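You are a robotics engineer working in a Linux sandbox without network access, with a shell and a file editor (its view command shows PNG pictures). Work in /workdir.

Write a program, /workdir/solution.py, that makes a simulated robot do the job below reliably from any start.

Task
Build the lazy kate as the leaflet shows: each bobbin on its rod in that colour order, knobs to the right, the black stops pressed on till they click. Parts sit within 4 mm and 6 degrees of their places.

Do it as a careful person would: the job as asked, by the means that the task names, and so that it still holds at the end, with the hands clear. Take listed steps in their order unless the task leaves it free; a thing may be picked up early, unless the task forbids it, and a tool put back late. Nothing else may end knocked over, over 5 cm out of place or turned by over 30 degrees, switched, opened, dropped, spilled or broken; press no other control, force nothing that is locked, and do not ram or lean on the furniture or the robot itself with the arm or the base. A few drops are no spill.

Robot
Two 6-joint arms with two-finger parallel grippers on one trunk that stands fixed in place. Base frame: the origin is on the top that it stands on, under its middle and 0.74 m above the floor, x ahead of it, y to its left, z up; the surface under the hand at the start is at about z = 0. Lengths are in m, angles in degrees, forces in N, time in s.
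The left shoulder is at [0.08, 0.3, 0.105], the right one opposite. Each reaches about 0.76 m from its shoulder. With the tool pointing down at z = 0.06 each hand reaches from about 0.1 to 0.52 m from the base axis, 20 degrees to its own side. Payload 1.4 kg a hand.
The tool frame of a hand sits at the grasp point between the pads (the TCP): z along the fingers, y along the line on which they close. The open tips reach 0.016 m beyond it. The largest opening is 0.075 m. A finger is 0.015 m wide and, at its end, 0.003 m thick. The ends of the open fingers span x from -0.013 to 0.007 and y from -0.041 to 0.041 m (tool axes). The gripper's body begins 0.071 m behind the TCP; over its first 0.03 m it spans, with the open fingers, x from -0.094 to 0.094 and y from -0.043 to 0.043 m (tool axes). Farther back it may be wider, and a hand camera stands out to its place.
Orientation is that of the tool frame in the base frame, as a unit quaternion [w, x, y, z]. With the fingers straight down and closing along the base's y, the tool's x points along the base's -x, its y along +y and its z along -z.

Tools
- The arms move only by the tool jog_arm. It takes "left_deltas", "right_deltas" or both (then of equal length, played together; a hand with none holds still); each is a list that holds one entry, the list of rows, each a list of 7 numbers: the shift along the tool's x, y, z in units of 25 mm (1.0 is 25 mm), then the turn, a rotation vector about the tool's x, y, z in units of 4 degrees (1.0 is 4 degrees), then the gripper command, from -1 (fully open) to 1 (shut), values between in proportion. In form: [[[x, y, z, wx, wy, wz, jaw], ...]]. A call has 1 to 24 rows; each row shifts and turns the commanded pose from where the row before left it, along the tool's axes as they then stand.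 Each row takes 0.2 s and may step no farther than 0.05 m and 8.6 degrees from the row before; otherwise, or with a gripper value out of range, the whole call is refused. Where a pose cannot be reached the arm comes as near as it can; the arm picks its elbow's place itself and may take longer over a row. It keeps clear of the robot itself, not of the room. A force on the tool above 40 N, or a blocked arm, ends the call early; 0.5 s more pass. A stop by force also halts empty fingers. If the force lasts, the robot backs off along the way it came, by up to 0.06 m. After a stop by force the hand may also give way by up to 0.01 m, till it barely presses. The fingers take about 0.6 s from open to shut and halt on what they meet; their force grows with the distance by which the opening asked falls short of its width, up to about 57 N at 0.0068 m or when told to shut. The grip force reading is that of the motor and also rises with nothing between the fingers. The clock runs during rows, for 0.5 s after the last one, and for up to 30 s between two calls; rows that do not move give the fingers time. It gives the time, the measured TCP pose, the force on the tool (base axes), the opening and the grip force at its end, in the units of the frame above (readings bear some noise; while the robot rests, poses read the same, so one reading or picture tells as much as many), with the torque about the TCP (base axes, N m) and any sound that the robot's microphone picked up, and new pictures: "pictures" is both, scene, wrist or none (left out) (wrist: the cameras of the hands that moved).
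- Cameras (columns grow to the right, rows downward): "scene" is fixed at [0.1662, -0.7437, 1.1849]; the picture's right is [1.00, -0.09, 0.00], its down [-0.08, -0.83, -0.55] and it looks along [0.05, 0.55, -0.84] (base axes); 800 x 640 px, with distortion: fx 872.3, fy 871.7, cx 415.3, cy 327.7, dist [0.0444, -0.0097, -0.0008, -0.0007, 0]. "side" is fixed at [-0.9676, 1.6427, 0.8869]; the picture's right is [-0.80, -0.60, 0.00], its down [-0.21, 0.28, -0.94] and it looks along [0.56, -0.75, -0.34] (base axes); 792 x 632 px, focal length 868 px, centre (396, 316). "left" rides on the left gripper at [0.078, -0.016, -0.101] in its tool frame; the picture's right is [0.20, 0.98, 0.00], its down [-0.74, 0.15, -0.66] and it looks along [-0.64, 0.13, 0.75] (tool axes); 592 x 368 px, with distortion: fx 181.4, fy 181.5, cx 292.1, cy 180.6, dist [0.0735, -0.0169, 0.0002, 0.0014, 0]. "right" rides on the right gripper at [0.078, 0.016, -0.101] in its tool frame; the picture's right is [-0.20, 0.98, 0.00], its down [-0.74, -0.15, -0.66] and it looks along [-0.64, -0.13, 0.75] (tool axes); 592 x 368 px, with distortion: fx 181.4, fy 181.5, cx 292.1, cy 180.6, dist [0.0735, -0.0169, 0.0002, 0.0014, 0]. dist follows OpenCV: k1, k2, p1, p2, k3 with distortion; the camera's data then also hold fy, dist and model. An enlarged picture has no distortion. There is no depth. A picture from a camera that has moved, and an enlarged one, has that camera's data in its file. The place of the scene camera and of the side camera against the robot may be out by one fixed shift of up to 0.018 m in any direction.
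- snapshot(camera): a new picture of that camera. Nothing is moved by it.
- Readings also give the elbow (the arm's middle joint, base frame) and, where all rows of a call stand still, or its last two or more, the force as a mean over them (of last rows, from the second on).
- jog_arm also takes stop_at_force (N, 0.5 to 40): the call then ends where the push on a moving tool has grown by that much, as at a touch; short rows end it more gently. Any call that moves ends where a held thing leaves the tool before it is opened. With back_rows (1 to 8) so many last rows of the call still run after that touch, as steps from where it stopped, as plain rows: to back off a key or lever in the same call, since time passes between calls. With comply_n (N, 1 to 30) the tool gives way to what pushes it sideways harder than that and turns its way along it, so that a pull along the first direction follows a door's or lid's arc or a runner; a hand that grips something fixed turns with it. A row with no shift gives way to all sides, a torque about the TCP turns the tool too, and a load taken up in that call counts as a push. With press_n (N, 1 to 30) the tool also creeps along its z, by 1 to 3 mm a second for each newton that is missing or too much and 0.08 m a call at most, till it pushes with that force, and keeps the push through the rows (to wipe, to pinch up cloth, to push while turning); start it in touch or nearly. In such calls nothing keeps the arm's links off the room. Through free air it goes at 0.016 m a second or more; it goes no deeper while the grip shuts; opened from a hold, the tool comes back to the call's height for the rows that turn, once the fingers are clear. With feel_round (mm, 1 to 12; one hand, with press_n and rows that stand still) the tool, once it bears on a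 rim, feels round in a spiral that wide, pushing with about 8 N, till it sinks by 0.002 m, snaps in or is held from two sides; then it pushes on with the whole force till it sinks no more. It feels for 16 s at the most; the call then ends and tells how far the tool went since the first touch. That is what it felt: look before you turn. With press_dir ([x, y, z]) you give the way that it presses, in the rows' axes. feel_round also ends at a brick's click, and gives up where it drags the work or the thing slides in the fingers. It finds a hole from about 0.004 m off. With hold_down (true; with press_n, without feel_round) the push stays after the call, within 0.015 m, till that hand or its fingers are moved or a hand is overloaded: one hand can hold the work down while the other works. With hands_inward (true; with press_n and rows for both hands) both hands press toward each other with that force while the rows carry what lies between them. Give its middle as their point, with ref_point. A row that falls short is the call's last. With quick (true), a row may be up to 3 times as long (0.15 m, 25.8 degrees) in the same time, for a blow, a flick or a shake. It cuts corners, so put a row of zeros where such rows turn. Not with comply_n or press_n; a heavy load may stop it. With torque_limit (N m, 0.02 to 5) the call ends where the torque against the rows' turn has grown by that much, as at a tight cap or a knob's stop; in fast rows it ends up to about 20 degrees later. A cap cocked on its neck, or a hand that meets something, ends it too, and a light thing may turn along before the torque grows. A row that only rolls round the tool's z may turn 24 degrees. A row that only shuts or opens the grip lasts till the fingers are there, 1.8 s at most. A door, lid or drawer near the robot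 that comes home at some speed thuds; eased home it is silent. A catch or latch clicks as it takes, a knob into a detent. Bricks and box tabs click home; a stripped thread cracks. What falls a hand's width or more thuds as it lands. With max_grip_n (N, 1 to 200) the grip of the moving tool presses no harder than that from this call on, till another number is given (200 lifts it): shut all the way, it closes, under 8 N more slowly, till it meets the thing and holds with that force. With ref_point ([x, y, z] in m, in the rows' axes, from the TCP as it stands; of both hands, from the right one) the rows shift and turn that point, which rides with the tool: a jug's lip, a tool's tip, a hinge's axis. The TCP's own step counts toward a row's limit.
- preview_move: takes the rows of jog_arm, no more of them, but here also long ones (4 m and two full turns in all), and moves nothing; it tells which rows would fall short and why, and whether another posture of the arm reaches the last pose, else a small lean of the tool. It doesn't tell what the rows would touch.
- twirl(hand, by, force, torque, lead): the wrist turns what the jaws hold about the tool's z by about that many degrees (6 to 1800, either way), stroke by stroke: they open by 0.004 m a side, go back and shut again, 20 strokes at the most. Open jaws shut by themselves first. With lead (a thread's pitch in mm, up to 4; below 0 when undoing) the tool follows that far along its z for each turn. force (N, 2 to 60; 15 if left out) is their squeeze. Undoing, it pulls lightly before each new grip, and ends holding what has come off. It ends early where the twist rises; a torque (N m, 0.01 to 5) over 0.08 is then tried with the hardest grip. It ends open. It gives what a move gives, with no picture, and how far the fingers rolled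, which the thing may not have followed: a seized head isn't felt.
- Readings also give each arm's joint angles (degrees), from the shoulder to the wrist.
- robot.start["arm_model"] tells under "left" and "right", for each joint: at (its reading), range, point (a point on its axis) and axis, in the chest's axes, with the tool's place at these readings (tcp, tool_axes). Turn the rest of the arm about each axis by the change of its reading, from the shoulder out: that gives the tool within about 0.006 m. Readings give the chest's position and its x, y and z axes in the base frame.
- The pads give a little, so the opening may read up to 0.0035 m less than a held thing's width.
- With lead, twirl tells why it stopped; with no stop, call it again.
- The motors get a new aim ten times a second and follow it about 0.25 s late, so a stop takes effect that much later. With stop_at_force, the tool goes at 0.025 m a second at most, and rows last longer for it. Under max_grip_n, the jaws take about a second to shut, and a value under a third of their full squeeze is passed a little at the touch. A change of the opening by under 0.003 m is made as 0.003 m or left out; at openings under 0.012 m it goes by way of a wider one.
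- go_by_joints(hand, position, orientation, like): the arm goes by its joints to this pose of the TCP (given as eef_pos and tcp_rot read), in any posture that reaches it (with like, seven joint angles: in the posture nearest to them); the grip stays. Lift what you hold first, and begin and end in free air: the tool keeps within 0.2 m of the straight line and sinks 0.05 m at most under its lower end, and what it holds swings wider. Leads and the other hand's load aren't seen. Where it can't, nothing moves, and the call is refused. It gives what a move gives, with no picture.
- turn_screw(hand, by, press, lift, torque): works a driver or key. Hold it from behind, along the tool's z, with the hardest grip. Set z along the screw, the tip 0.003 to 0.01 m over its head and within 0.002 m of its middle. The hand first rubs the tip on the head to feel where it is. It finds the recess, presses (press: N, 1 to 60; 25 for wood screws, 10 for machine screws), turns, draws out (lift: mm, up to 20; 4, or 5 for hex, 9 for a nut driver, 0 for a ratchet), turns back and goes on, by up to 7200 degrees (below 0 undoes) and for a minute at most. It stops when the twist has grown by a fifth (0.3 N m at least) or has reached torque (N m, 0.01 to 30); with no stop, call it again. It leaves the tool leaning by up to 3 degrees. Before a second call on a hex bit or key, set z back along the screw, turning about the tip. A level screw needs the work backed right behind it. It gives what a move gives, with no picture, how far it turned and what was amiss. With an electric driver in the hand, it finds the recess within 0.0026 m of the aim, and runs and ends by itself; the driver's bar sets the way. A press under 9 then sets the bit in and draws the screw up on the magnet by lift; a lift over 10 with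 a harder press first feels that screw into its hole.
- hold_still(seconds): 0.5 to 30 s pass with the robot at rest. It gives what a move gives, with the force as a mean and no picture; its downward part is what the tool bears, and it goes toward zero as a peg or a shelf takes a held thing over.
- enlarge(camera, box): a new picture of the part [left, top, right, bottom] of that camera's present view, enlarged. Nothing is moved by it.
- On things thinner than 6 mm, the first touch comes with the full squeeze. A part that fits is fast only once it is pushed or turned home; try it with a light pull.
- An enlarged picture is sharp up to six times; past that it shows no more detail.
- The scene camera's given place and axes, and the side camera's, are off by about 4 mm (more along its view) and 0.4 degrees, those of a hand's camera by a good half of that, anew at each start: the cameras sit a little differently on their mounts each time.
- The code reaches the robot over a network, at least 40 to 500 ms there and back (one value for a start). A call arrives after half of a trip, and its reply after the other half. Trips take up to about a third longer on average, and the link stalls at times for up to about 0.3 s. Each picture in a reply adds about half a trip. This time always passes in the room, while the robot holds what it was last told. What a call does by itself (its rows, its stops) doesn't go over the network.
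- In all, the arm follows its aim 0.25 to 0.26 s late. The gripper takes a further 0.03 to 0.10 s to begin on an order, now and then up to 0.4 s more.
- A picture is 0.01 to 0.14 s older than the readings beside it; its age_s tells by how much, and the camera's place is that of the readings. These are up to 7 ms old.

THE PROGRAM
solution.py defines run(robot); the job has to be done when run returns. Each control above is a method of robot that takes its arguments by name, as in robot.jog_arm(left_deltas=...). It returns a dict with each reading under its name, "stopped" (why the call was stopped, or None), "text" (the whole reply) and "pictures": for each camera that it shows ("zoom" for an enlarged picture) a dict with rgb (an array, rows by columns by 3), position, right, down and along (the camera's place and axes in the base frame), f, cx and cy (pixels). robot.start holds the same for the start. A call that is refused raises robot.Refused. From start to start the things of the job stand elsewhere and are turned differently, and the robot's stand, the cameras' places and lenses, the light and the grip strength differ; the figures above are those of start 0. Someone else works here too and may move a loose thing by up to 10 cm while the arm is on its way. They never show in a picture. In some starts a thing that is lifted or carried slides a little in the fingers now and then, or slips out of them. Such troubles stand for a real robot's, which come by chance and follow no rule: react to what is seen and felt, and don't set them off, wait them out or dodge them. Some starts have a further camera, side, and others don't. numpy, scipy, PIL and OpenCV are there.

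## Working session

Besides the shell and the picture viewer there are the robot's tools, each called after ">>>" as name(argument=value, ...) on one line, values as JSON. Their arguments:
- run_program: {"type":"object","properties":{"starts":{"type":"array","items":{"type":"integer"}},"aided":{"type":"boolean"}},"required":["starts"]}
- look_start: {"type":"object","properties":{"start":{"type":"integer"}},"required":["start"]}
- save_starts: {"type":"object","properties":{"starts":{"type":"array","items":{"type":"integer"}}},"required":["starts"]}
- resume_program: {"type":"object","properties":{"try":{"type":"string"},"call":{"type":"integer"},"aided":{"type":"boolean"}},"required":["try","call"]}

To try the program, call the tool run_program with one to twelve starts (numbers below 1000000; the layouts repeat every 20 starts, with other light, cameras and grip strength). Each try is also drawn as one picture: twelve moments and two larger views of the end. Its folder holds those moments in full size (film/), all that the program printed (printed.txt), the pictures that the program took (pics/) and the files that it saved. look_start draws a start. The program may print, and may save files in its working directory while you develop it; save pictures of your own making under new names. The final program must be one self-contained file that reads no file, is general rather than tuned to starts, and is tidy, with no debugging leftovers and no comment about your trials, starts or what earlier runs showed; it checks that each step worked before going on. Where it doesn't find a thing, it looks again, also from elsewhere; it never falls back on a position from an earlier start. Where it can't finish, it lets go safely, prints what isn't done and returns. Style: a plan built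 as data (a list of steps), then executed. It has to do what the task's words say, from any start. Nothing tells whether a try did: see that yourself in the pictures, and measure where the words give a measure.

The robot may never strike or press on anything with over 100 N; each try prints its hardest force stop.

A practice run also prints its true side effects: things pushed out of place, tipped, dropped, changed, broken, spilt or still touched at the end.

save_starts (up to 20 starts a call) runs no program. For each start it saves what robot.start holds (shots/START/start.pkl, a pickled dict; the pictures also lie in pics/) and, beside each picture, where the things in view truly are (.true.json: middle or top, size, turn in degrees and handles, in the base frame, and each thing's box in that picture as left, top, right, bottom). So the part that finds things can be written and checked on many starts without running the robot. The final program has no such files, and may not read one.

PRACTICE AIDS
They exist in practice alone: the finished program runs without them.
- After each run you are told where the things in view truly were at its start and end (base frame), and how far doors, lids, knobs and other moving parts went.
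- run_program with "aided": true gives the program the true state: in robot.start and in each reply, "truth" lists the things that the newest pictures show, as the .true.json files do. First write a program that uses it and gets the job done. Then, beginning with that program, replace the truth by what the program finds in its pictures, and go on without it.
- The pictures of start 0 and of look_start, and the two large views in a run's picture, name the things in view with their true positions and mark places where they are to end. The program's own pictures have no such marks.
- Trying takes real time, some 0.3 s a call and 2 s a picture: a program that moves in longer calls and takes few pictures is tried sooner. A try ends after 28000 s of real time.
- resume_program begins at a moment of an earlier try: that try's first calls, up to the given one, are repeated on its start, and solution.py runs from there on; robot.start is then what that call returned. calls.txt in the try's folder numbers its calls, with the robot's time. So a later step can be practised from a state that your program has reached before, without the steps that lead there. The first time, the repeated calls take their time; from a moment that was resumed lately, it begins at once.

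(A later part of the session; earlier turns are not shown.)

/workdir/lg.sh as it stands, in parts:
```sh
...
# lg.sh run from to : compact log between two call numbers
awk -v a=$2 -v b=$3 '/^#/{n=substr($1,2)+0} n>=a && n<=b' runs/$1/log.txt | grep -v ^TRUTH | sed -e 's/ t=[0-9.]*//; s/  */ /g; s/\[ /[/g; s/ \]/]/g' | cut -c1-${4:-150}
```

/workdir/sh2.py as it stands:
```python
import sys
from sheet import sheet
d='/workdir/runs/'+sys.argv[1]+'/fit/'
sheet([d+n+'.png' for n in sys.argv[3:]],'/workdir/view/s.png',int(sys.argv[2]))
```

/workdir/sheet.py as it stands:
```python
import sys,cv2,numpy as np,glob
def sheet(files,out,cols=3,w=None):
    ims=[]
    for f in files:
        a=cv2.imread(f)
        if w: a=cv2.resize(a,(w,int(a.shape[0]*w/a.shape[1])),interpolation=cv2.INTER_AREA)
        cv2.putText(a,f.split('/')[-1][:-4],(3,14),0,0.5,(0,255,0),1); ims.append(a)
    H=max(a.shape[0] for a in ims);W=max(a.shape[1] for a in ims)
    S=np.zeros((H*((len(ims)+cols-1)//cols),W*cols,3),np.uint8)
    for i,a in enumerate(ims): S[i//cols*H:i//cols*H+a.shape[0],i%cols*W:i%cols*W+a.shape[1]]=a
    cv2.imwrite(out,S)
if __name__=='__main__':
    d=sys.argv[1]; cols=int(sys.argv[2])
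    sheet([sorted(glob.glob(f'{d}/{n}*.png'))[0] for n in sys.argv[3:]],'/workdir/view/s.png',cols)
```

```bash
cd /workdir && sed -n 98,140p runs/015_start104/log.txt | sed -e 's/ t=[0-9.]*//; s/  */ /g; s/\[ /[/g; s/ \]/]/g' | cut -c1-190; echo; sed -n 133,187p runs/015_start109/log.txt | sed -e 's/ t=[0-9.]*//; s/  */ /g; s/\[ /[/g; s/ \]/]/g' | cut -c1-190
```

```text
approach far rod [(49, 53), (130, 156)]
#78 | r5 at [225.7 -391. 40.3] off [-0.6 -1.5 0.4 0. 0.1 0.1] F [-0.4 -1.3 1.] w 35.7
#79 | r1 at [225.9 -389.2 39.7] off [-1. -0.3 0.4 0.1 0.4 0.2] F [1.7 -1.5 1.2] w 35.7
#80 | r2 at [227. -388.1 39.9] off [0.1 0.9 0.7 0.1 0. 0.3] F [0.5 -2.5 0.7] w 20.1
#81 | r4 at [227.9 -387. 64.9] off [1.1 1.2 -1. -0.1 0.3 -0.1] F [-1. 0.7 -2.1] w 20.1
#82 fit 0.7s surprise 3.5 farrod:101/123 midrod:84/122
#83 | l7 at [381.5 -17.7 124.2] off [-1.9 -0.6 1.1 -0.5 0.1 0.2] F [-2.6 4.4 -1.5] w 5.3
#84 | r13 at [386.9 -230.8 69.1] off [2.2 0.7 -0.2 -0.1 -0.3 0.2] F [-3.8 -0.2 -1.8] w 20.1
#86 fit 1.1s surprise 3.4 bas:51/51,62/75 rigboa:70/76,20/28 lefboa:44/62 farrod:61/77,38/47
#87 | r3 at [386.1 -216.4 69.4] off [-0.7 0.3 -0.2 0.2 0.3 0.3] F [0.4 0.3 -0.1] w 20.1
#89 fit 0.6s surprise 3.2 bas:75/76,166/195 rigboa:103/115,56/77 lefboa:8/11,9/9 farrod:126/155,74/89
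#90 | r1 at [385.7 -217.1 69.2] off [-1.3 0.4 -0.4 0.2 0.4 0.1] F [1. -0.9 -0.5] w 20.1
#91 | r1 at [387.1 -217.4 70.] off [-0.5 -0.1 0.1 0.1 0.2 0.] F [-3.7 -0.3 -0.8] w 20.1
#92 | r1 at [387.2 -217.4 70.1] off [-0.2 -0.4 0.4 -0.1 0.2 -0.2] F [-3.1 -0.5 -0.6] w 20.1
#93 | r1 at [387.4 -216.9 70.1] off [0.2 -0.2 0.7 -0.1 0.1 -0.2] F [-3.5 -0.9 -1.6] w 20.1
line up far rod [1.2 0.1] [1. 0.2] [(126, 155), (74, 89)]
#94 | r6 at [384.9 -209.1 68.6] off [-1.9 -5.6 -0.6 -1.1 0.1 -0.2] F [-1.3 -3.8 -0.4] w 20.1
#96 fit 1.1s surprise 2.5 bas:63/74,166/199 rigboa:9/116,23/82 lefboa:7/10,10/11 farrod:125/150,74/90
started [-2.5 -54.2 -3.1] [-2.5 -126.2 -0.7 -1. 0. -0.] [(125, 150), (74, 90)]
SETBACK start the far rod the far rod didn't enter the right board
#97 | r6 at [384.8 -226.1 68.9] off [0.6 1. -0. 0.1 0. -0.4] F [3.5 1.3 -0.1] w 20.1
#98 | r3 at [386.9 -231.3 70.2] off [0.3 -0.9 0.6 -0.4 -0.1 -0.2] F [-3. 0.2 -2.7] w 20.1
#100 fit 0.4s surprise 3.7 bas:51/51,65/76 rigboa:67/74,21/29 lefboa:45/62 farrod:63/77,38/47
#101 | r3 at [386.8 -217.6 71.] off [-0. -1.1 1.4 -0.1 0.2 0.1] F [-2.8 -1.7 -2.1] w 20.1
#103 fit 0.4s surprise 3.6 bas:75/75,165/191 rigboa:98/114,65/77 lefboa:8/11,8/8 farrod:113/155,77/92
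#103 fit 0.3s surprise 0.8 farrod:119/156,70/94
#104 | r1 at [386.6 -216.2 70.7] off [-0.3 0.1 1.9 -0.2 0.2 0.2] F [0.8 -0.2 0.9] w 20.1
line up far rod [2. 0.3] [0.3 0.4] [(113, 155), (77, 92)]
#105 | r6 at [385.7 -208.7 68.7] off [-1.4 -5.2 0.8 -1.2 0.1 -0.] F [-2. -4.4 0.4] w 20.1
#107 fit 0.5s surprise 3.1 bas:64/75,169/201 rigboa:9/116,11/84 lefboa:7/10,11/11 farrod:132/151,75/90
started [-0.5 -54.5 -3.1] [-1. -126.4 -0.6 -1. 0. -0.2] [(132, 151), (75, 90)]
SETBACK start the far rod the far rod didn't enter the right board
#108 | r6 at [386. -225.4 69.] off [1. 1.2 0. 0.1 0. -0.4] F [3.2 1.9 -0.1] w 20.1
#109 | r3 at [386.3 -230.4 69.8] off [0.2 -0.5 0.3 -0.3 -0.2 -0.4] F [3.5 0.8 -0.2] w 20.1
#111 fit 0.4s surprise 3.3 bas:52/53,61/75 rigboa:65/74,20/28 lefboa:45/62,1/1 farrod:57/76,38/46
#112 | r3 at [384.5 -217.2 70.4] off [-1.9 -1.3 1. 0.1 -0.1 0.1] F [-1.9 -0.8 -0.1] w 20.1
#114 fit 0.6s surprise 2.3 bas:76/76,163/192 rigboa:99/113,63/74 lefboa:7/11,8/8 farrod:124/153,75/92
#115 | r1 at [385.5 -215.7 69.7] off [-2. -0.2 1.1 -0.1 -0. 0.] F [-4. -1.5 -0.9] w 20.1
line up far rod [2.9 0.3] [0.5 0.3] [(124, 153), (75, 92)]
#116 | r6 at [388.2 -202. 69.6] off [-0.6 0.8 1.3 -0.1 -0. 0.3] F [-3.3 -1.6 -0.7] w 20.1
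#118 fit 1.1s surprise 2.6 bas:63/75,175/209 rigboa:8/120,17/90 lefboa:7/10,13/13 farrod:114/149,80/96
started [0.9 -47. 2.2] [1.8 -119. 0.8 0.6 0. 0.4] [(114, 149), (80, 96)]
=== checkpoint 118 3 start the far rod real=602

#79 | r5 at [234.6 -280.3 40.1] off [-0.9 -1.7 0.4 -0.1 0. 0.1] F [-2.3 1.5 0.8] w 36.0
#80 | r1 at [235.6 -279.1 39.] off [-0.4 -1.5 0. -0.2 -0.1 0.4] F [-0.6 -1.7 1.3] w 36.0
#81 | r2 at [235.5 -277.9 39.1] off [-0.5 -0.3 0.1 -0.2 -0.1 0.1] F [2. -0.8 1.] w 20.2
#82 | r4 at [234.9 -278.2 64.2] off [-0.6 -0.3 -0.8 -0. 0. 0.] F [0. 0.3 -2.1] w 20.2
#83 fit 0.6s surprise 3.0 bas:40/40 farrod:85/119 nearod:12/33
#83 fit 0.2s surprise 0.3 farrod:89/120
#84 | l7 at [377.3 98.5 123.9] off [-0.5 -0.2 0.9 -0.1 0.1 0.3] F [-3. 3.5 -1.5] w 5.5
#85 | r13 at [387. -116.1 70.] off [-2.4 -0.2 0.2 -0.3 -0. 0.3] F [-3.4 -1. -1.9] w 20.2
#87 fit 1.1s surprise 1.9 bas:51/51,72/73 rigboa:63/75,29/39 lefboa:52/67,1/1 farrod:68/81,32/45
#87 fit 0.2s surprise 0.6 farrod:70/81,36/43
#88 | r3 at [387.4 -103.1 70.6] off [-2.4 -1. 0.8 -0.2 0.3 0.4] F [-4.2 -2.1 -1.6] w 20.2
#90 fit 0.5s surprise 4.0 bas:76/76,192/196 rigboa:97/113,94/136 lefboa:11/12,8/11 farrod:126/156,76/100
#91 | r1 at [390. -102.8 69.8] off [-1.9 -1.3 0.4 -0.1 0.2 0.3] F [-2.8 -2.2 -0.9] w 20.2
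#92 | r1 at [390.9 -101.9 69.8] off [-0.9 -0.9 0.5 0.2 0.2 0.3] F [-0.4 -0.6 -0.4] w 20.2
#93 | r1 at [390.7 -101.7 69.7] off [-0.5 -0.6 0.4 0.1 -0.1 0.4] F [-1.2 -1.4 -0.3] w 20.2
line up far rod [3.6 0.3] [0.8 0.3] [(126, 156), (76, 100)]
#94 | r6 at [388.5 -94.3 69.3] off [-1.8 -6. -0.2 -1.1 -0. 0.1] F [-3.5 -4.8 -0.4] w 20.2
#96 fit 1.0s surprise 2.2 bas:67/75,202/208 rigboa:10/115,33/120 lefboa:9/10,7/8 farrod:124/151,72/92
started [-0.7 -54.6 -4.2] [-1.8 -126.6 -1.1 -1.2 0. -0.4] [(124, 151), (72, 92)]
SETBACK start the far rod the far rod didn't enter the right board
#97 | r6 at [387.4 -111.2 67.3] off [-0.5 1.2 -1.6 -0.1 0.2 0.1] F [4. 2. -0.1] w 20.2
#98 | r3 at [388.6 -116. 67.9] off [-1.3 -0.3 -2. -0.6 0.1 -0.1] F [2.7 1.7 -0.1] w 20.2
#100 fit 0.5s surprise 5.5 bas:51/51,72/75 rigboa:64/75,22/27 lefboa:49/62 farrod:54/78,33/45
#100 fit 0.2s surprise 0.6 farrod:69/80,33/43
#101 | r3 at [388.4 -102.1 70.9] off [-1.3 0. 0.7 -0.2 -0. 0.5] F [0. -0.4 0.2] w 20.2
#103 fit 0.6s surprise 4.9 bas:77/77,192/197 rigboa:96/114,94/137 lefboa:11/12,6/10 farrod:123/154,71/94
#104 | r1 at [389.3 -102.9 69.8] off [-1.5 -0.5 -0.2 -0.2 0. 0.4] F [-4. -2.5 -0.7] w 20.2
#105 | r1 at [390.3 -101.9 70.8] off [-0.6 -0.2 0.7 -0.2 -0. 0.5] F [-2.9 -1.7 0.] w 20.2
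#106 | r1 at [389.3 -101.6 70.1] off [-1.2 -0.1 0.5 -0.3 0.1 0.5] F [1.2 1. 1.2] w 20.2
line up far rod [2.5 0.6] [0.6 0.2] [(123, 154), (71, 94)]
#107 | r6 at [389.2 -94.1 69.4] off [-1.5 -5.5 -0.2 -1.5 -0.2 0.1] F [-3.1 -5. -1.6] w 20.2
#109 fit 1.1s surprise 2.2 bas:67/76,207/210 rigboa:9/116,35/118 lefboa:9/11,9/11 farrod:126/154,70/95
#109 fit 0.3s surprise 0.6 farrod:123/153,69/93
started [1. -54.6 -3.8] [-0.5 -126.5 -0.7 -1.3 0. -0.6] [(126, 154), (70, 95)]
SETBACK start the far rod the far rod didn't enter the right board
#110 | r6 at [388.8 -111. 68.7] off [0. 0.9 -0.7 0.2 0.1 -0.] F [4.1 1.9 -0.8] w 20.2
#111 | r3 at [389.8 -114.1 68.9] off [0.3 1.2 -1.1 -0.3 0. -0.4] F [2.9 1.8 -0.5] w 20.2
#113 fit 0.6s surprise 4.5 bas:51/51,72/77 rigboa:69/75,21/28 lefboa:53/63 farrod:49/79,33/45
#113 fit 0.2s surprise 0.7 farrod:69/78,31/43
REFIT far rod [(49, 79), (33, 45)] [(69, 78), (31, 43)] [0.1 0.4 -0.2 -1.3 -0. -0.3]
#114 | r3 at [387.7 -103.5 70.4] off [-1.6 -1. 0.2 -0.6 0.1 0.3] F [-2.8 -1.9 -0.2] w 20.2
#116 fit 0.5s surprise 6.8 bas:76/76,195/199 rigboa:90/113,91/136 lefboa:10/12,11/15 farrod:134/156,78/97
#117 | r1 at [389.1 -102.3 70.1] off [-1.9 -1.1 -0. -0.4 0.2 0.4] F [-3.5 -1.8 -2.1] w 20.2
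#118 | r1 at [390. -101.2 70.2] off [-1. -0.4 0.1 -0. -0. 0.1] F [-1.1 -0.7 -1.] w 20.2
#119 | r1 at [389.6 -100.4 70.3] off [-1. 0.6 0.3 0.2 -0.1 0.3] F [-3. -2.2 -1.4] w 20.2
#120 | r1 at [389.8 -100.2 70.6] off [-0.6 1.4 0.8 0. -0.3 -0.] F [-2.5 -1.6 -0.9] w 20.2
line up far rod [3.6 0.4] [1.9 0.4] [(134, 156), (78, 97)]
#122 fit 0.6s surprise 1.6 bas:76/76,197/205 rigboa:84/114,100/141 lefboa:10/11,13/15 farrod:123/155,76/98
#123 | r1 at [389.9 -101.5 69.4] off [-0.4 1. -0.1 -0. -0.1 -0.2] F [-3. -1.4 -1.9] w 20.2
#124 | r1 at [389.9 -102.2 70.] off [-0. 0.4 0.1 -0. -0.1 -0.] F [1.3 0.7 -1.] w 20.2
line up far rod [1.5 0.5] [0.9 0.] [(123, 155), (76, 98)]
#125 | r6 at [389.2 -88.6 70.6] off [-0. 0.3 0.6 0.1 -0.2 0.2] F [-2.6 -1.4 -1.] w 20.2
#127 fit 1.1s surprise 1.4 bas:76/76,198/204 rigboa:96/116,111/147 lefboa:10/11,14/20 farrod:123/153,80/105
started [-1.1 -48. 1.3] [-0.5 -120. 0.8 0.2 0. 0.3] [(123, 153), (80, 105)]
=== checkpoint 127 3 start the far rod real=768
```

```bash
cd /workdir && sed -n 338,475p runs/015_start109/log.txt | sed -e 's/ t=[0-9.]*//; s/  */ /g; s/\[ /[/g; s/ \]/]/g' | cut -c1-170
```

```text
#253 fit 0.5s surprise 3.5 bas:76/81,131/145 rigboa:106/117,35/62 lefboa:18/20,1/3 teabob:24/37,3/4 yelbob:101/153,0/3 farrod:13/17,49/55 midrod:20/23 nearod:107/152,49/8
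#253 fit 0.2s surprise 0.5 nearod:108/154,55/85
started [-2. -48.8 1.3] [-1.3 -120.8 0.3 0.4 0. 0.3] [(107, 152), (49, 82)]
=== checkpoint 253 9 start the near rod real=1444
#254 | l24 at [404.5 279.7 107.7] off [1.6 -0.8 2.6 0.3 -0. 0.2] F [0.7 0.2 2.1] w 57.8
#255 | l1 at [404.9 280.2 88.4] off [2.1 -0.3 1.6 0.4 0.1 0.2] F [1.8 -0.1 1.5] w 57.8
#257 fit 1.1s surprise 2.0 bas:83/100,104/118 rigboa:18/25,19/25 lefboa:47/66,74/84 teabob:16/20,4/4 pos:15/34,21/46
approach red bobbin [(85, 110), (161, 212)]
#258 | l8 at [405.2 281.2 37.2] off [2.4 0.5 2.3 0.4 -0. -0.1] F [-1. -0.3 1.4] w 57.8
#259 | l1 at [403. 280.4 34.4] off [2. 0.3 1.8 0.5 0.3 -0.2] F [2.6 0.5 0.5] w 57.8
#260 | l2 at [402.4 280.4 33.3] off [1.5 0.3 0.8 0.4 0.2 0.] F [-0.9 -0.9 -0.5] w 42.2
#261 | l4 at [404.8 279.3 58.6] off [2.4 -1.2 -0.7 0.1 -0.2 -0.3] F [0.7 -0.7 -2.7] w 42.2
#262 fit 1.0s surprise 2.0 bas:92/105 rigboa:30/34 lefboa:52/61 teabob:16/18 redbob:86/131 pos:76/146
#262 fit 0.2s surprise 0.0 redbob:85/132
#263 | l16 at [253.6 114.8 114.8] off [2.3 0.6 1.4 0.4 0.1 -0.1] F [2.6 -1. 0.4] w 42.2
#266 fit 0.7s surprise 4.0 bas:98/111,131/147,252/283 rigboa:26/31,35/63,164/168 lefboa:131/142,1/4,37/51 teabob:62/75,2/4,86/99 yelbob:45/54,1/5,56/60 redbob:71/111,119/
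#266 fit 0.3s surprise 1.0 redbob:77/115,121/127
#266 fit 0.2s surprise 1.3 nearod:57/85,80/83
REFIT near rod [(0, 0), (56, 84), (48, 85)] [(57, 85), (80, 83)] [-0.3 -1.4 1.2 0.9 0.1 0.3]
#267 | l1 at [251.5 114.4 111.9] off [1.7 0.7 1.5 0.6 0.2 -0.2] F [2.3 0.3 0.1] w 42.2
#268 | l1 at [250.7 114.3 109.5] off [0.8 0.8 -0. 0.5 0.1 -0.3] F [-0.3 0.1 -1.2] w 42.2
#269 | l1 at [250.8 114.3 109.6] off [0.4 0.9 -0.4 0.5 0.1 -0.4] F [-0.4 0.5 -1.8] w 42.2
#270 | l1 at [251.6 113.7 110.2] off [0.8 0.4 -0.3 0.4 0. -0.4] F [-2.2 1.6 -1.2] w 42.2
line up red bobbin [4.1 0.6] [0.4 0.1] [(71, 111), (0, 0), (119, 126)]
#273 fit 0.8s surprise 3.5 bas:94/113,126/144,253/289 rigboa:25/29,38/64,164/170 lefboa:129/142,0/3,40/49 teabob:58/70,1/3,80/94 yelbob:43/52,0/5,55/60 redbob:79/112,121/
#273 fit 0.3s surprise 0.6 redbob:76/112,119/121
#273 fit 0.2s surprise 1.0 nearod:60/87,58/87
line up red bobbin [0.5 0.2] [0.5 0.2] [(79, 112), (0, 0), (121, 125)]
#274 | l6 at [251.9 113.8 95.7] off [1. 0.4 1.1 0.3 -0.2 -0.3] F [-1. 0.2 0.7] w 42.2
between 0 [0.6 -0.3 37.3 -0.1 -0. 0.2]
#275 | l7 at [252.2 114. 58.] off [2. 0.7 0.7 0.1 -0. 0.] F [-2. 0.3 -0.5] w 42.2
#278 fit 2.0s surprise 3.1 bas:202/227,126/144,254/292 rigboa:17/22,50/63,171/179 lefboa:130/159,53/58 teabob:41/50,2/3,96/103 yelbob:30/33,4/5,55/62 redbob:33/52,4/7,70/
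#278 fit 0.3s surprise 0.4 redbob:34/53,3/7,67/74
#278 fit 0.2s surprise 0.8 nearod:0/1,56/85,91/102
line up red bobbin [1. 0.3] [1. 0.3] [(33, 52), (4, 7), (70, 78)]
SETBACK thread the red bobbin the near rod didn't enter the red bobbin
#279 | r6 at [253.5 -110.9 73.2] off [1.4 1.4 1.6 0.1 -0.1 -0.3] F [1.2 1.6 0.5] w 19.9
#280 | l17 at [405.3 279.4 61.] off [1.7 -0.5 1.4 0.6 0.2 0.3] F [-0.3 0.2 0.5] w 42.2
#281 | l7 at [404.7 280. 36.5] off [1.6 0.3 1.6 0.2 0. 0.1] F [0.8 -0.5 0.5] w 42.2
#282 | l1 at [404.1 280.3 34.7] off [2. 0.8 1.2 0.4 0. 0.1] F [0.5 -1.2 0.6] w 42.2
#283 | l2 at [404.1 279.4 34.] off [2. -0.1 0.5 0.4 -0.1 -0.1] F [1.8 0.3 0.4] w 56.4
#284 | l6 at [406.4 279.7 86.5] off [2.3 -0.6 -0.2 0.1 -0.1 -0.2] F [-1.6 -0.3 -0.6] w 56.4
#285 | l24 at [242.4 98.1 124.] off [1. 0.7 0.8 0.1 0.1 -0.5] F [1.7 -1.6 0.4] w 4.8
#286 | l1 at [242.3 97.7 123.7] off [0.9 0.3 0.5 -0. 0.1 -0.3] F [1.8 -1.2 0.4] w 4.8
#287 | r3 at [252.7 -115.1 71.2] off [-0.5 0.1 1.3 0.2 -0.1 0.2] F [0.4 1. 0.8] w 19.9
#289 fit 1.0s surprise 2.8 bas:71/79,39/43 rigboa:43/52,5/7 lefboa:52/60 yelbob:56/66 farrod:7/8,11/13 nearod:50/80,26/45 farsto:18/28
#289 fit 0.1s surprise 1.9 nearod:68/79,30/43
REFIT near rod [(50, 80), (26, 45)] [(68, 79), (30, 43)] [0.4 1. -0.8 -1.6 -0.1 -0.7]
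#290 | r3 at [252.5 -103.6 71.6] off [-0.2 -0.5 0.8 -0.3 -0.3 0.2] F [0.7 -0.7 0.7] w 19.9
#292 fit 0.5s surprise 4.6 bas:79/80,116/135 rigboa:100/113,26/58 lefboa:17/19,0/1 teabob:25/35,1/1 yelbob:94/147,0/3 farrod:12/16,41/45 midrod:18/21 nearod:103/154,51/80
#292 fit 0.2s surprise 0.6 nearod:98/154,59/79
#293 | r1 at [253. -104.2 71.5] off [-0.3 -1.4 1. -0.5 -0.4 0.4] F [-0.2 -1.6 0.2] w 19.9
#294 | r1 at [252.8 -103.6 71.1] off [-0.4 -1.4 0.8 -0.5 -0.3 0.4] F [-1.5 -2.3 -1.2] w 19.9
line up near rod [2.1 0.6] [0.7 0.2] [(103, 154), (51, 80)]
#295 | r6 at [251.9 -88.7 71.7] off [-1.2 -0.2 1.4 -0.2 -0.1 0.3] F [-1.8 -3.3 -1.] w 19.9
#297 fit 0.5s surprise 1.8 bas:76/80,128/147 rigboa:109/119,36/61 lefboa:16/19,0/1 teabob:26/38,2/4 yelbob:107/152,1/6 farrod:16/18,50/56 midrod:19/22 nearod:109/151,54/8
#297 fit 0.2s surprise 0.2 nearod:111/151,54/83
started [-1.3 -46.6 1.9] [-1.2 -118.6 1.2 0.3 0. 0.] [(109, 151), (54, 81)]
#298 | l24 at [404.8 279.3 105.9] off [1.6 -0.9 0.7 0.2 0.1 -0.] F [-0.8 -0.1 0.2] w 57.6
#299 | l1 at [404.3 280.4 86.7] off [1.2 0.2 0.3 0.3 -0.1 -0.1] F [3.6 -0.6 1.7] w 57.6
#301 fit 1.0s surprise 2.4 bas:83/95,98/116 rigboa:20/22,13/17 lefboa:51/67,62/74 teabob:14/19,0/2 pos:24/43,24/56
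#301 fit 0.5s surprise 0.1 
approach red bobbin [(80, 106), (151, 207)]
#302 | l8 at [404.8 280.3 37.1] off [2.4 0.3 2.1 0.4 -0.4 -0.1] F [0.5 -0.6 0.7] w 57.6
#303 | l1 at [403.4 279.7 34.2] off [2.7 0.2 1.2 0.2 -0.2 -0.3] F [-0.5 -0.4 0.] w 57.6
#304 | l2 at [402.6 279.8 34.] off [1.9 0.3 1. 0.2 -0. -0.2] F [2.7 0.3 -0.7] w 42.0
#305 | l4 at [405.7 280. 59.] off [3.1 0.1 -0.9 -0. 0. -0.] F [0.1 -0.1 -3.3] w 42.0
#306 fit 0.6s surprise 1.7 bas:97/108 rigboa:31/38 lefboa:55/64 teabob:15/17 redbob:81/121 pos:72/145
#306 fit 0.2s surprise 0.3 redbob:80/122
#307 | l16 at [251.6 116.2 114.1] off [0.5 1.3 -0.1 0.2 0.3 -0.3] F [2.1 -1.7 1.5] w 42.0
#310 fit 0.7s surprise 3.3 bas:99/118,131/151,244/283 rigboa:23/30,36/62,168/172 lefboa:126/142,1/2,39/51 teabob:60/73,2/3,90/110 yelbob:43/53,2/5,57/61 redbob:81/115,119
#310 fit 0.3s surprise 0.6 redbob:80/113,123/128
#310 fit 0.2s surprise 1.2 nearod:56/87,80/84
REFIT near rod [(0, 0), (59, 83), (52, 84)] [(56, 87), (80, 84)] [-0.3 -1.5 1.2 0.7 0.1 0.2]
#311 | l1 at [251.9 114.2 110.8] off [1. 0.9 -0.8 -0.1 0.3 -0.1] F [2.8 -0.5 0.6] w 42.0
line up red bobbin [4.2 0.6] [0.7 0.3] [(81, 115), (0, 0), (119, 128)]
#314 fit 0.7s surprise 2.9 bas:94/114,129/149,247/287 rigboa:26/30,37/62,168/173 lefboa:134/144,1/2,39/50 teabob:58/71,2/3,81/99 yelbob:46/52,1/5,56/62 redbob:74/113,123/
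#314 fit 0.3s surprise 0.6 redbob:75/114,124/128
#314 fit 0.2s surprise 1.0 nearod:58/86,53/84
#315 | l1 at [252.1 114.5 111.] off [1.4 1.1 -1. -0.1 0.3 0.] F [0.8 0.2 -0.4] w 42.0
line up red bobbin [1.2 0.2] [1. 0.4] [(74, 113), (0, 0), (123, 129)]
#316 | l6 at [251.8 112.8 95.7] off [1.8 -0.1 -0.5 0.1 -0.1 0.1] F [1. -0.7 0.9] w 42.0
between 0 [0.6 -1.2 36.5 0.2 0. 0.]
#317 | l7 at [250.8 114.8 59.7] off [1.6 0.9 0. 0.5 -0.1 0.4] F [-0.5 0.2 0.8] w 42.0
#320 fit 1.8s surprise 2.3 bas:202/228,126/148,248/291 rigboa:14/22,49/61,171/177 lefboa:129/155,55/60 teabob:45/52,2/2,98/103 yelbob:34/34,3/4,55/64 redbob:30/54,5/7,71/
#320 fit 0.4s surprise 0.3 redbob:33/57,5/8,74/82
#320 fit 0.3s surprise 0.9 nearod:2/3,58/85,62/104
line up red bobbin [1.3 0.2] [1.3 0.2] [(30, 54), (5, 7), (71, 77)]
SETBACK thread the red bobbin the near rod didn't enter the red bobbin
#321 | r7 at [253.3 -111.6 73.9] off [1.7 0.8 1.8 0.1 -0.3 -0.2] F [1.7 2.5 0.3] w 19.9
#322 | l17 at [406.5 278.6 61.4] off [3.7 -0.7 1.3 0.5 -0.2 -0.2] F [0.1 -0.2 1.] w 42.0
#323 | l7 at [405.1 279.9 37.1] off [2.7 0.6 1.4 0.5 -0.1 -0.1] F [-0.3 -0.3 0.5] w 42.0
#324 | l1 at [403.7 279.4 35.4] off [3.2 0.6 1.1 0.6 0. -0.] F [2.1 0.4 0.2] w 42.0
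#325 | l1 at [402.9 279.5 34.4] off [3.1 0.8 0.2 0.7 0.2 -0.1] F [0.9 0.4 0.9] w 42.0
#326 | l2 at [402.4 277.3 34.3] off [2.6 -1.4 0.1 0.1 0.1 -0.] F [1.8 0.7 -0.1] w 55.9
#327 | l6 at [406.4 277.5 85.5] off [3.3 -2.1 -0.8 -0.3 -0.4 -0.1] F [0. 0.4 -0.8] w 55.9
#328 | l24 at [242.7 96.8 122.1] off [1.4 -0.4 -1.1 0.4 0.3 -0.3] F [2.1 -1.9 2.7] w 4.6
#329 | l1 at [243.2 96.9 122.8] off [1.9 -0.4 -0.5 0.1 0.1 -0.3] F [2. -1.2 0.2] w 4.6
#330 | r3 at [253.2 -114.6 72.9] off [0.1 0.7 2.9 0.1 0. 0.2] F [0.2 -0.7 0.6] w 19.9
#332 fit 1.4s surprise 2.6 bas:70/78,40/48 rigboa:45/50,6/8 lefboa:52/61 teabob:17/17 yelbob:55/63 farrod:6/8,11/13 nearod:49/79,27/46 farsto:19/30
#332 fit 0.1s surprise 1.8 nearod:68/82,31/43
REFIT near rod [(49, 79), (27, 46)] [(68, 82), (31, 43)] [0.4 1. -0.7 -1.4 -0.1 -0.7]
#333 | r3 at [252.3 -104.1 72.1] off [-0.4 -1.3 1.5 -0.4 -0.3 0.2] F [-2.3 -2.8 -1.1] w 19.9
#335 fit 0.7s surprise 4.6 bas:78/81,118/134 rigboa:102/110,30/58 lefboa:19/22,0/2 teabob:25/35,1/1 yelbob:94/140,0/3 farrod:12/15,41/44 midrod:16/20 nearod:104/155,58/80
#335 fit 0.3s surprise 0.2 nearod:105/156,61/81
#336 | r1 at [252.5 -103.4 71.4] off [-0.7 -1.1 1.4 -0.6 -0.1 0.2] F [-0.1 1.2 -0.9] w 19.9
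line up near rod [3. 0.8] [0.8 0.2] [(104, 155), (58, 80)]
#337 | r6 at [252.5 -90.3 71.8] off [-0.8 -1.6 2.3 -0.1 0.1 0.4] F [-1.3 -2.7 -0.9] w 19.9
#339 fit 0.6s surprise 2.4 bas:76/79,125/145 rigboa:108/115,35/61 lefboa:15/18,0/2 teabob:26/37,1/4 yelbob:105/152,0/6 farrod:17/18,52/55 midrod:18/21 nearod:112/150,52/8
#339 fit 0.3s surprise 0.2 nearod:115/153,53/81
started [-1.3 -48.4 1.4] [-0.8 -120.4 0.8 0.2 0. 0.2] [(112, 150), (52, 81)]
#340 | l24 at [403.3 279.5 105.] off [1.2 -0.6 0.6 0.5 0.1 0.2] F [-1.3 -1. 0.4] w 58.3
#341 | l1 at [403. 278.3 88.4] off [0.8 -1.8 2. 0.3 0. 0.2] F [0.3 0.1 1.2] w 58.3
#343 fit 1.4s surprise 1.9 bas:91/100,100/115 rigboa:19/24,18/22 lefboa:45/66,68/79 teabob:16/20,3/3 pos:16/37,21/45
approach red bobbin [(86, 110), (158, 210)]
#344 | l8 at [401.5 279.6 37.1] off [1.4 0.8 1.7 0.4 -0.2 0.1] F [0.5 -0.6 1.2] w 58.3
#345 | l1 at [400.7 278.5 35.7] off [1.5 0.4 1.9 0.2 -0.2 0.3] F [0. -0.8 1.5] w 58.3
#346 | l2 at [401.3 277.8 35.1] off [2.1 -0.4 1.3 0.3 -0.2 -0.1] F [-2.1 -1.1 0.3] w 42.2
#347 | l4 at [404.3 276.8 59.8] off [3. -1. -1.2 -0.2 0.1 -0.1] F [-1. 1. -2.4] w 42.2
#348 fit 0.9s surprise 2.6 bas:96/109 rigboa:27/36 lefboa:59/70 teabob:15/19 redbob:110/158 pos:74/146
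#348 fit 0.4s surprise 0.1 redbob:107/154
#349 | l16 at [252.3 112.4 115.5] off [1. -0.6 0.1 -0.1 0.2 -0.2] F [2.1 -0.7 1.3] w 42.2
#352 fit 1.3s surprise 3.3 bas:80/95,131/147,244/282 rigboa:26/32,34/61,166/170 lefboa:130/141,0/2,37/49 teabob:64/80,1/4,82/95 yelbob:50/60,2/5,53/59 redbob:78/118,122/1
#352 fit 0.5s surprise 0.8 redbob:76/118,122/130
#352 fit 0.3s surprise 0.6 nearod:58/85,50/85
#353 | l1 at [251.4 112.5 113.] off [1.1 -1.2 -0.2 -0.1 0.4 -0.3] F [2. -1.5 0.9] w 42.2
line up red bobbin [3.1 0.4] [1. 0.3] [(78, 118), (0, 0), (122, 131)]
#354 | l6 at [252.7 114.1 97.8] off [2.3 -0.5 1.2 0.2 0.2 -0.1] F [-0.8 0.3 0.3] w 42.2
between 0 [1.4 0.7 37.4 0.2 0. 0.2]
#355 | l7 at [250.7 114.5 60.7] off [1.5 0.8 1.4 0.3 -0. -0.] F [0.7 0.6 1.4] w 42.2
#358 fit 2.3s surprise 2.1 bas:207/231,129/147,246/289 rigboa:15/25,47/62,167/176 lefboa:135/156,53/60 teabob:45/54,2/4,96/102 yelbob:34/35,4/5,56/64 redbob:30/58,5/8,75/
#358 fit 0.4s surprise 0.2 redbob:28/56,5/7,81/87
#358 fit 0.3s surprise 1.2 redbob:3/37,1/3,18/110
#358 fit 0.4s surprise 3.5 redbob:33/58,5/7,77/85
#358 fit 0.5s surprise 1.8 redbob:28/56,5/7,79/86
#358 fit 0.4s surprise 1.8 redbob:32/56,5/7,78/84
#358 fit 0.4s surprise 3.5 redbob:35/57,5/9,77/86
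#358 fit 0.3s surprise 3.2 redbob:10/45,6/10,39/78
```

```bash
cd /workdir && ls runs/015_start109/fit | grep -E "^(253|266|289|292)"; python3 sh2.py 015_start109 2 253_0left 253_1right 266_2scene 266_2scene_r
```

```text
253_0left.png
253_0left_r.png
253_1right.png
253_1right_r.png
266_0left.png
266_0left_r.png
266_0right_r.png
266_1right.png
266_1scene_r.png
266_2scene.png
289_0left.png
289_0left_r.png
289_1right.png
289_1right_r.png
292_0left.png
292_0left_r.png
292_1right.png
292_1right_r.png[ WARN:0@0.043] global loadsave.cpp:275 findDecoder imread_('/workdir/runs/015_start109/fit/266_2scene_r.png'): can't open/read file: check file path/integrity
Traceback (most recent call last):
  File "/workdir/sh2.py", line 4, in <module>
    sheet([d+n+'.png' for n in sys.argv[3:]],'/workdir/view/s.png',int(sys.argv[2]))
    ~~~~~^^^^^^^^^^^^^^^^^^^^^^^^^^^^^^^^^^^^^^^^^^^^^^^^^^^^^^^^^^^^^^^^^^^^^^^^^^^
  File "/workdir/sheet.py", line 8, in sheet
    H=max(a.shape[0] for a in ims);W=max(a.shape[1] for a in ims)
  File "/workdir/sheet.py", line 8, in <genexpr>
    H=max(a.shape[0] for a in ims);W=max(a.shape[1] for a in ims)
          ^^^^^^^
AttributeError: 'NoneType' object has no attribute 'shape'
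```

View /workdir/view/s.png

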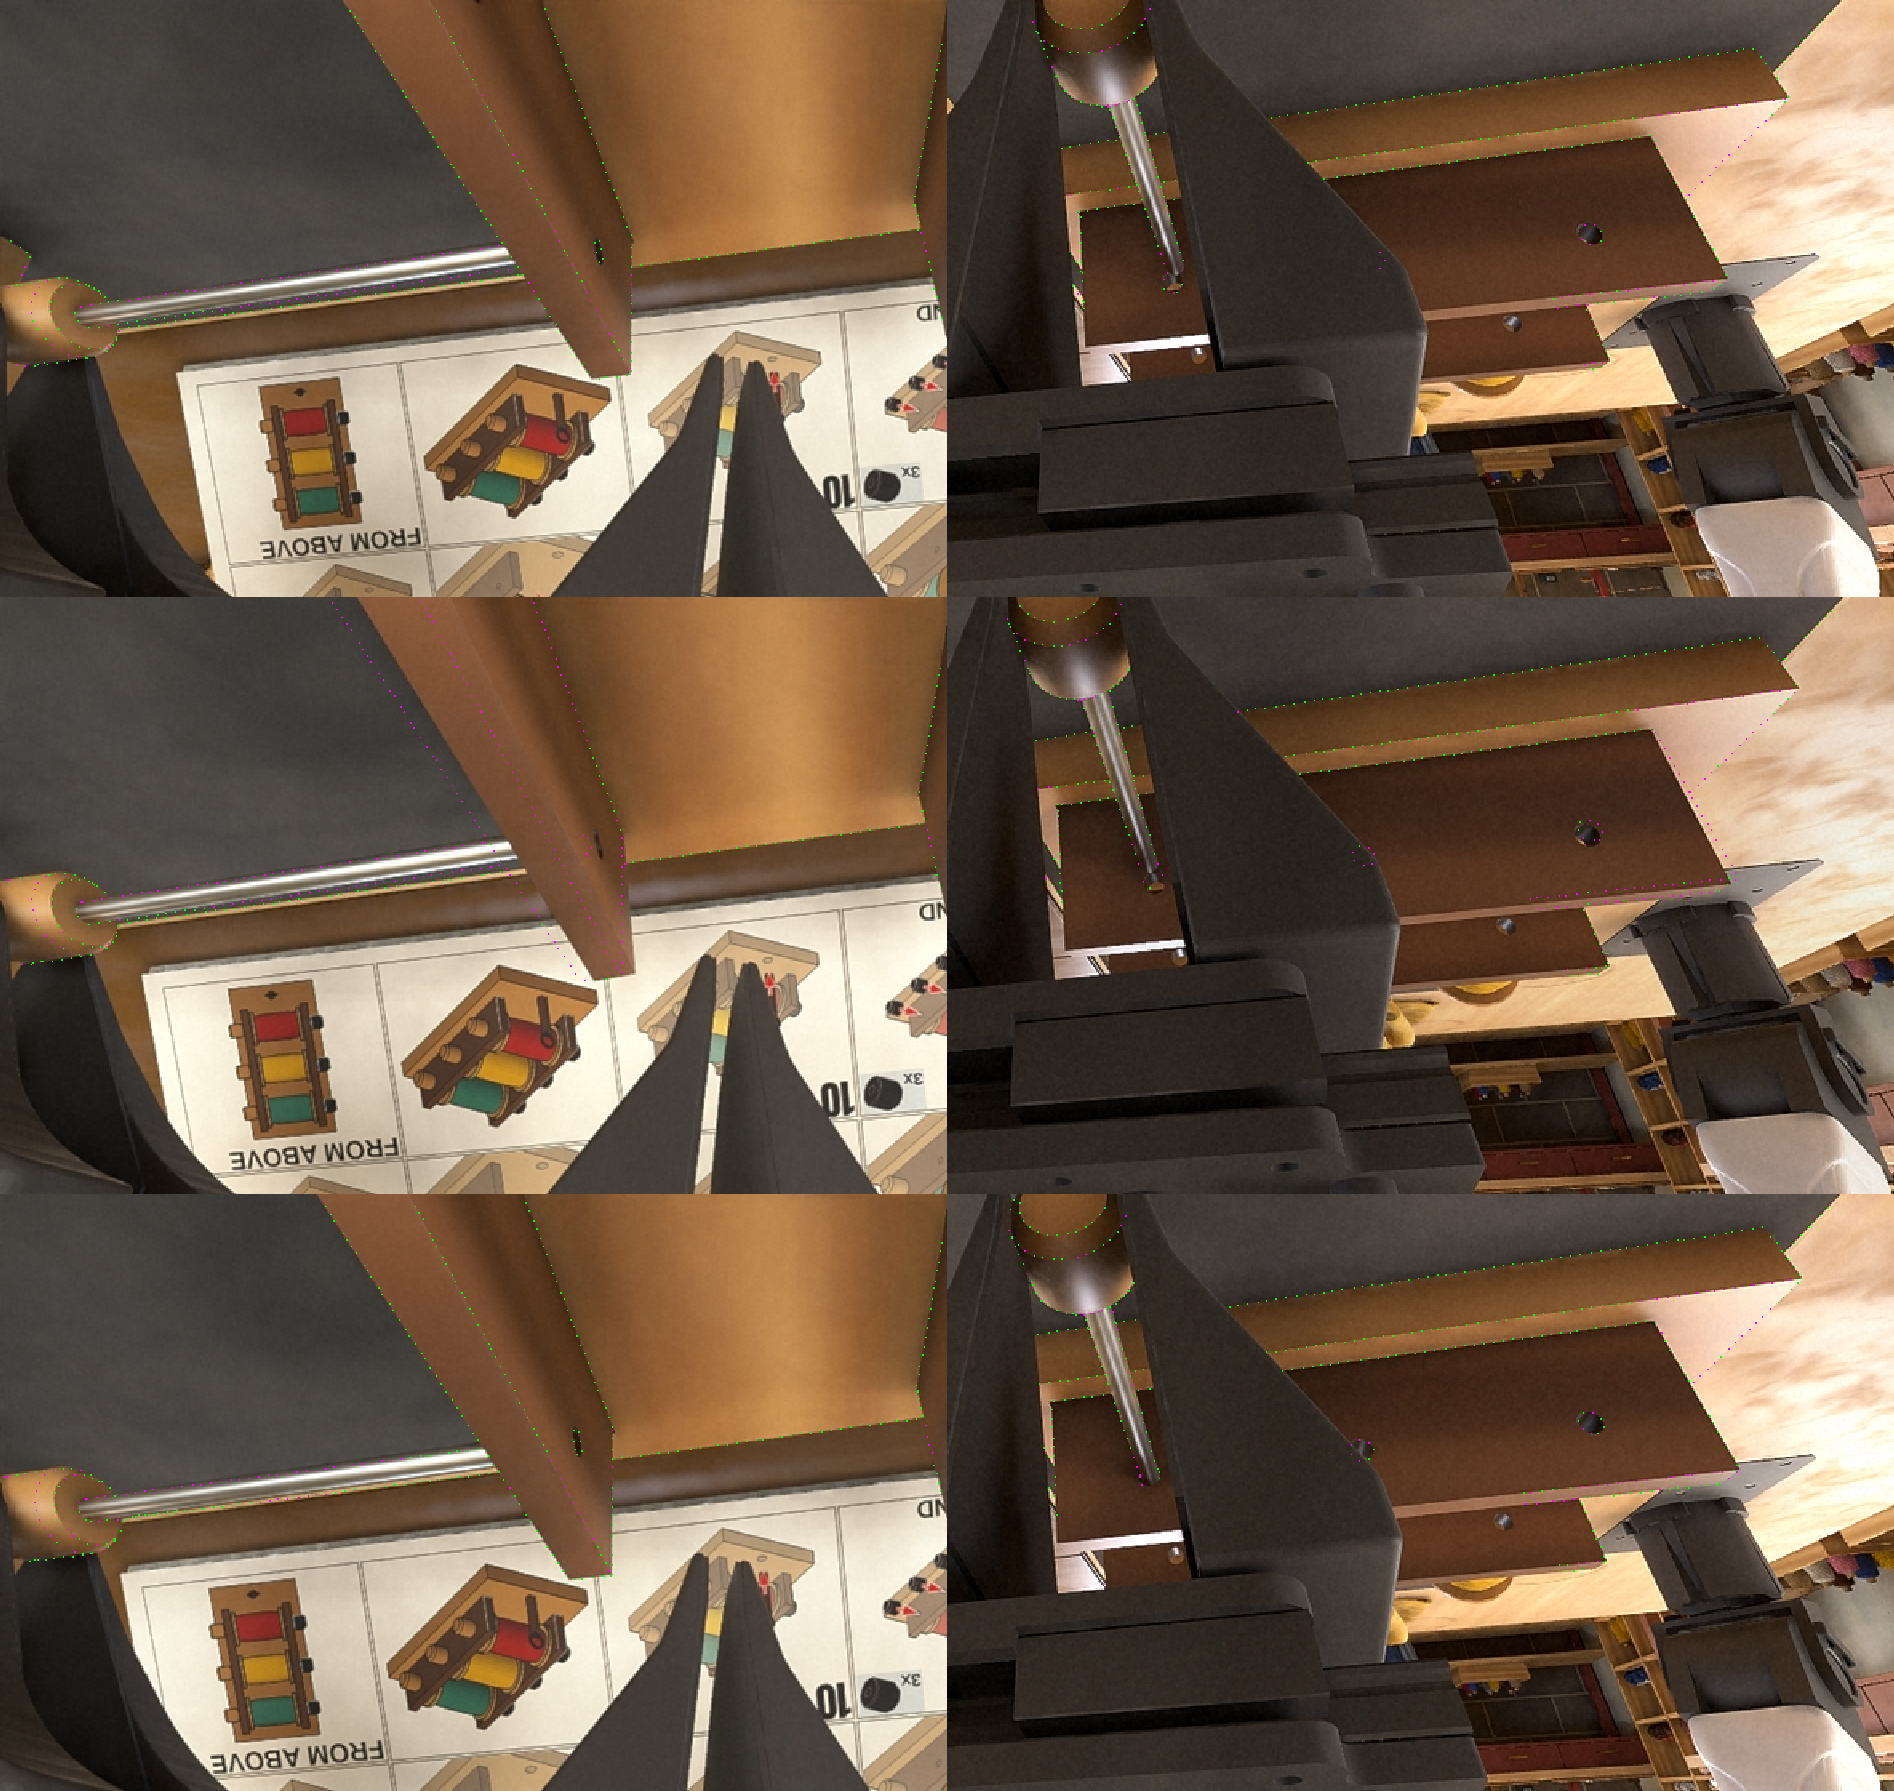

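```bash
cd /workdir && python3 sh2.py 015_start109 2 253_0left 253_1right 266_2scene 266_1scene_r
```

```text
(no output)
```

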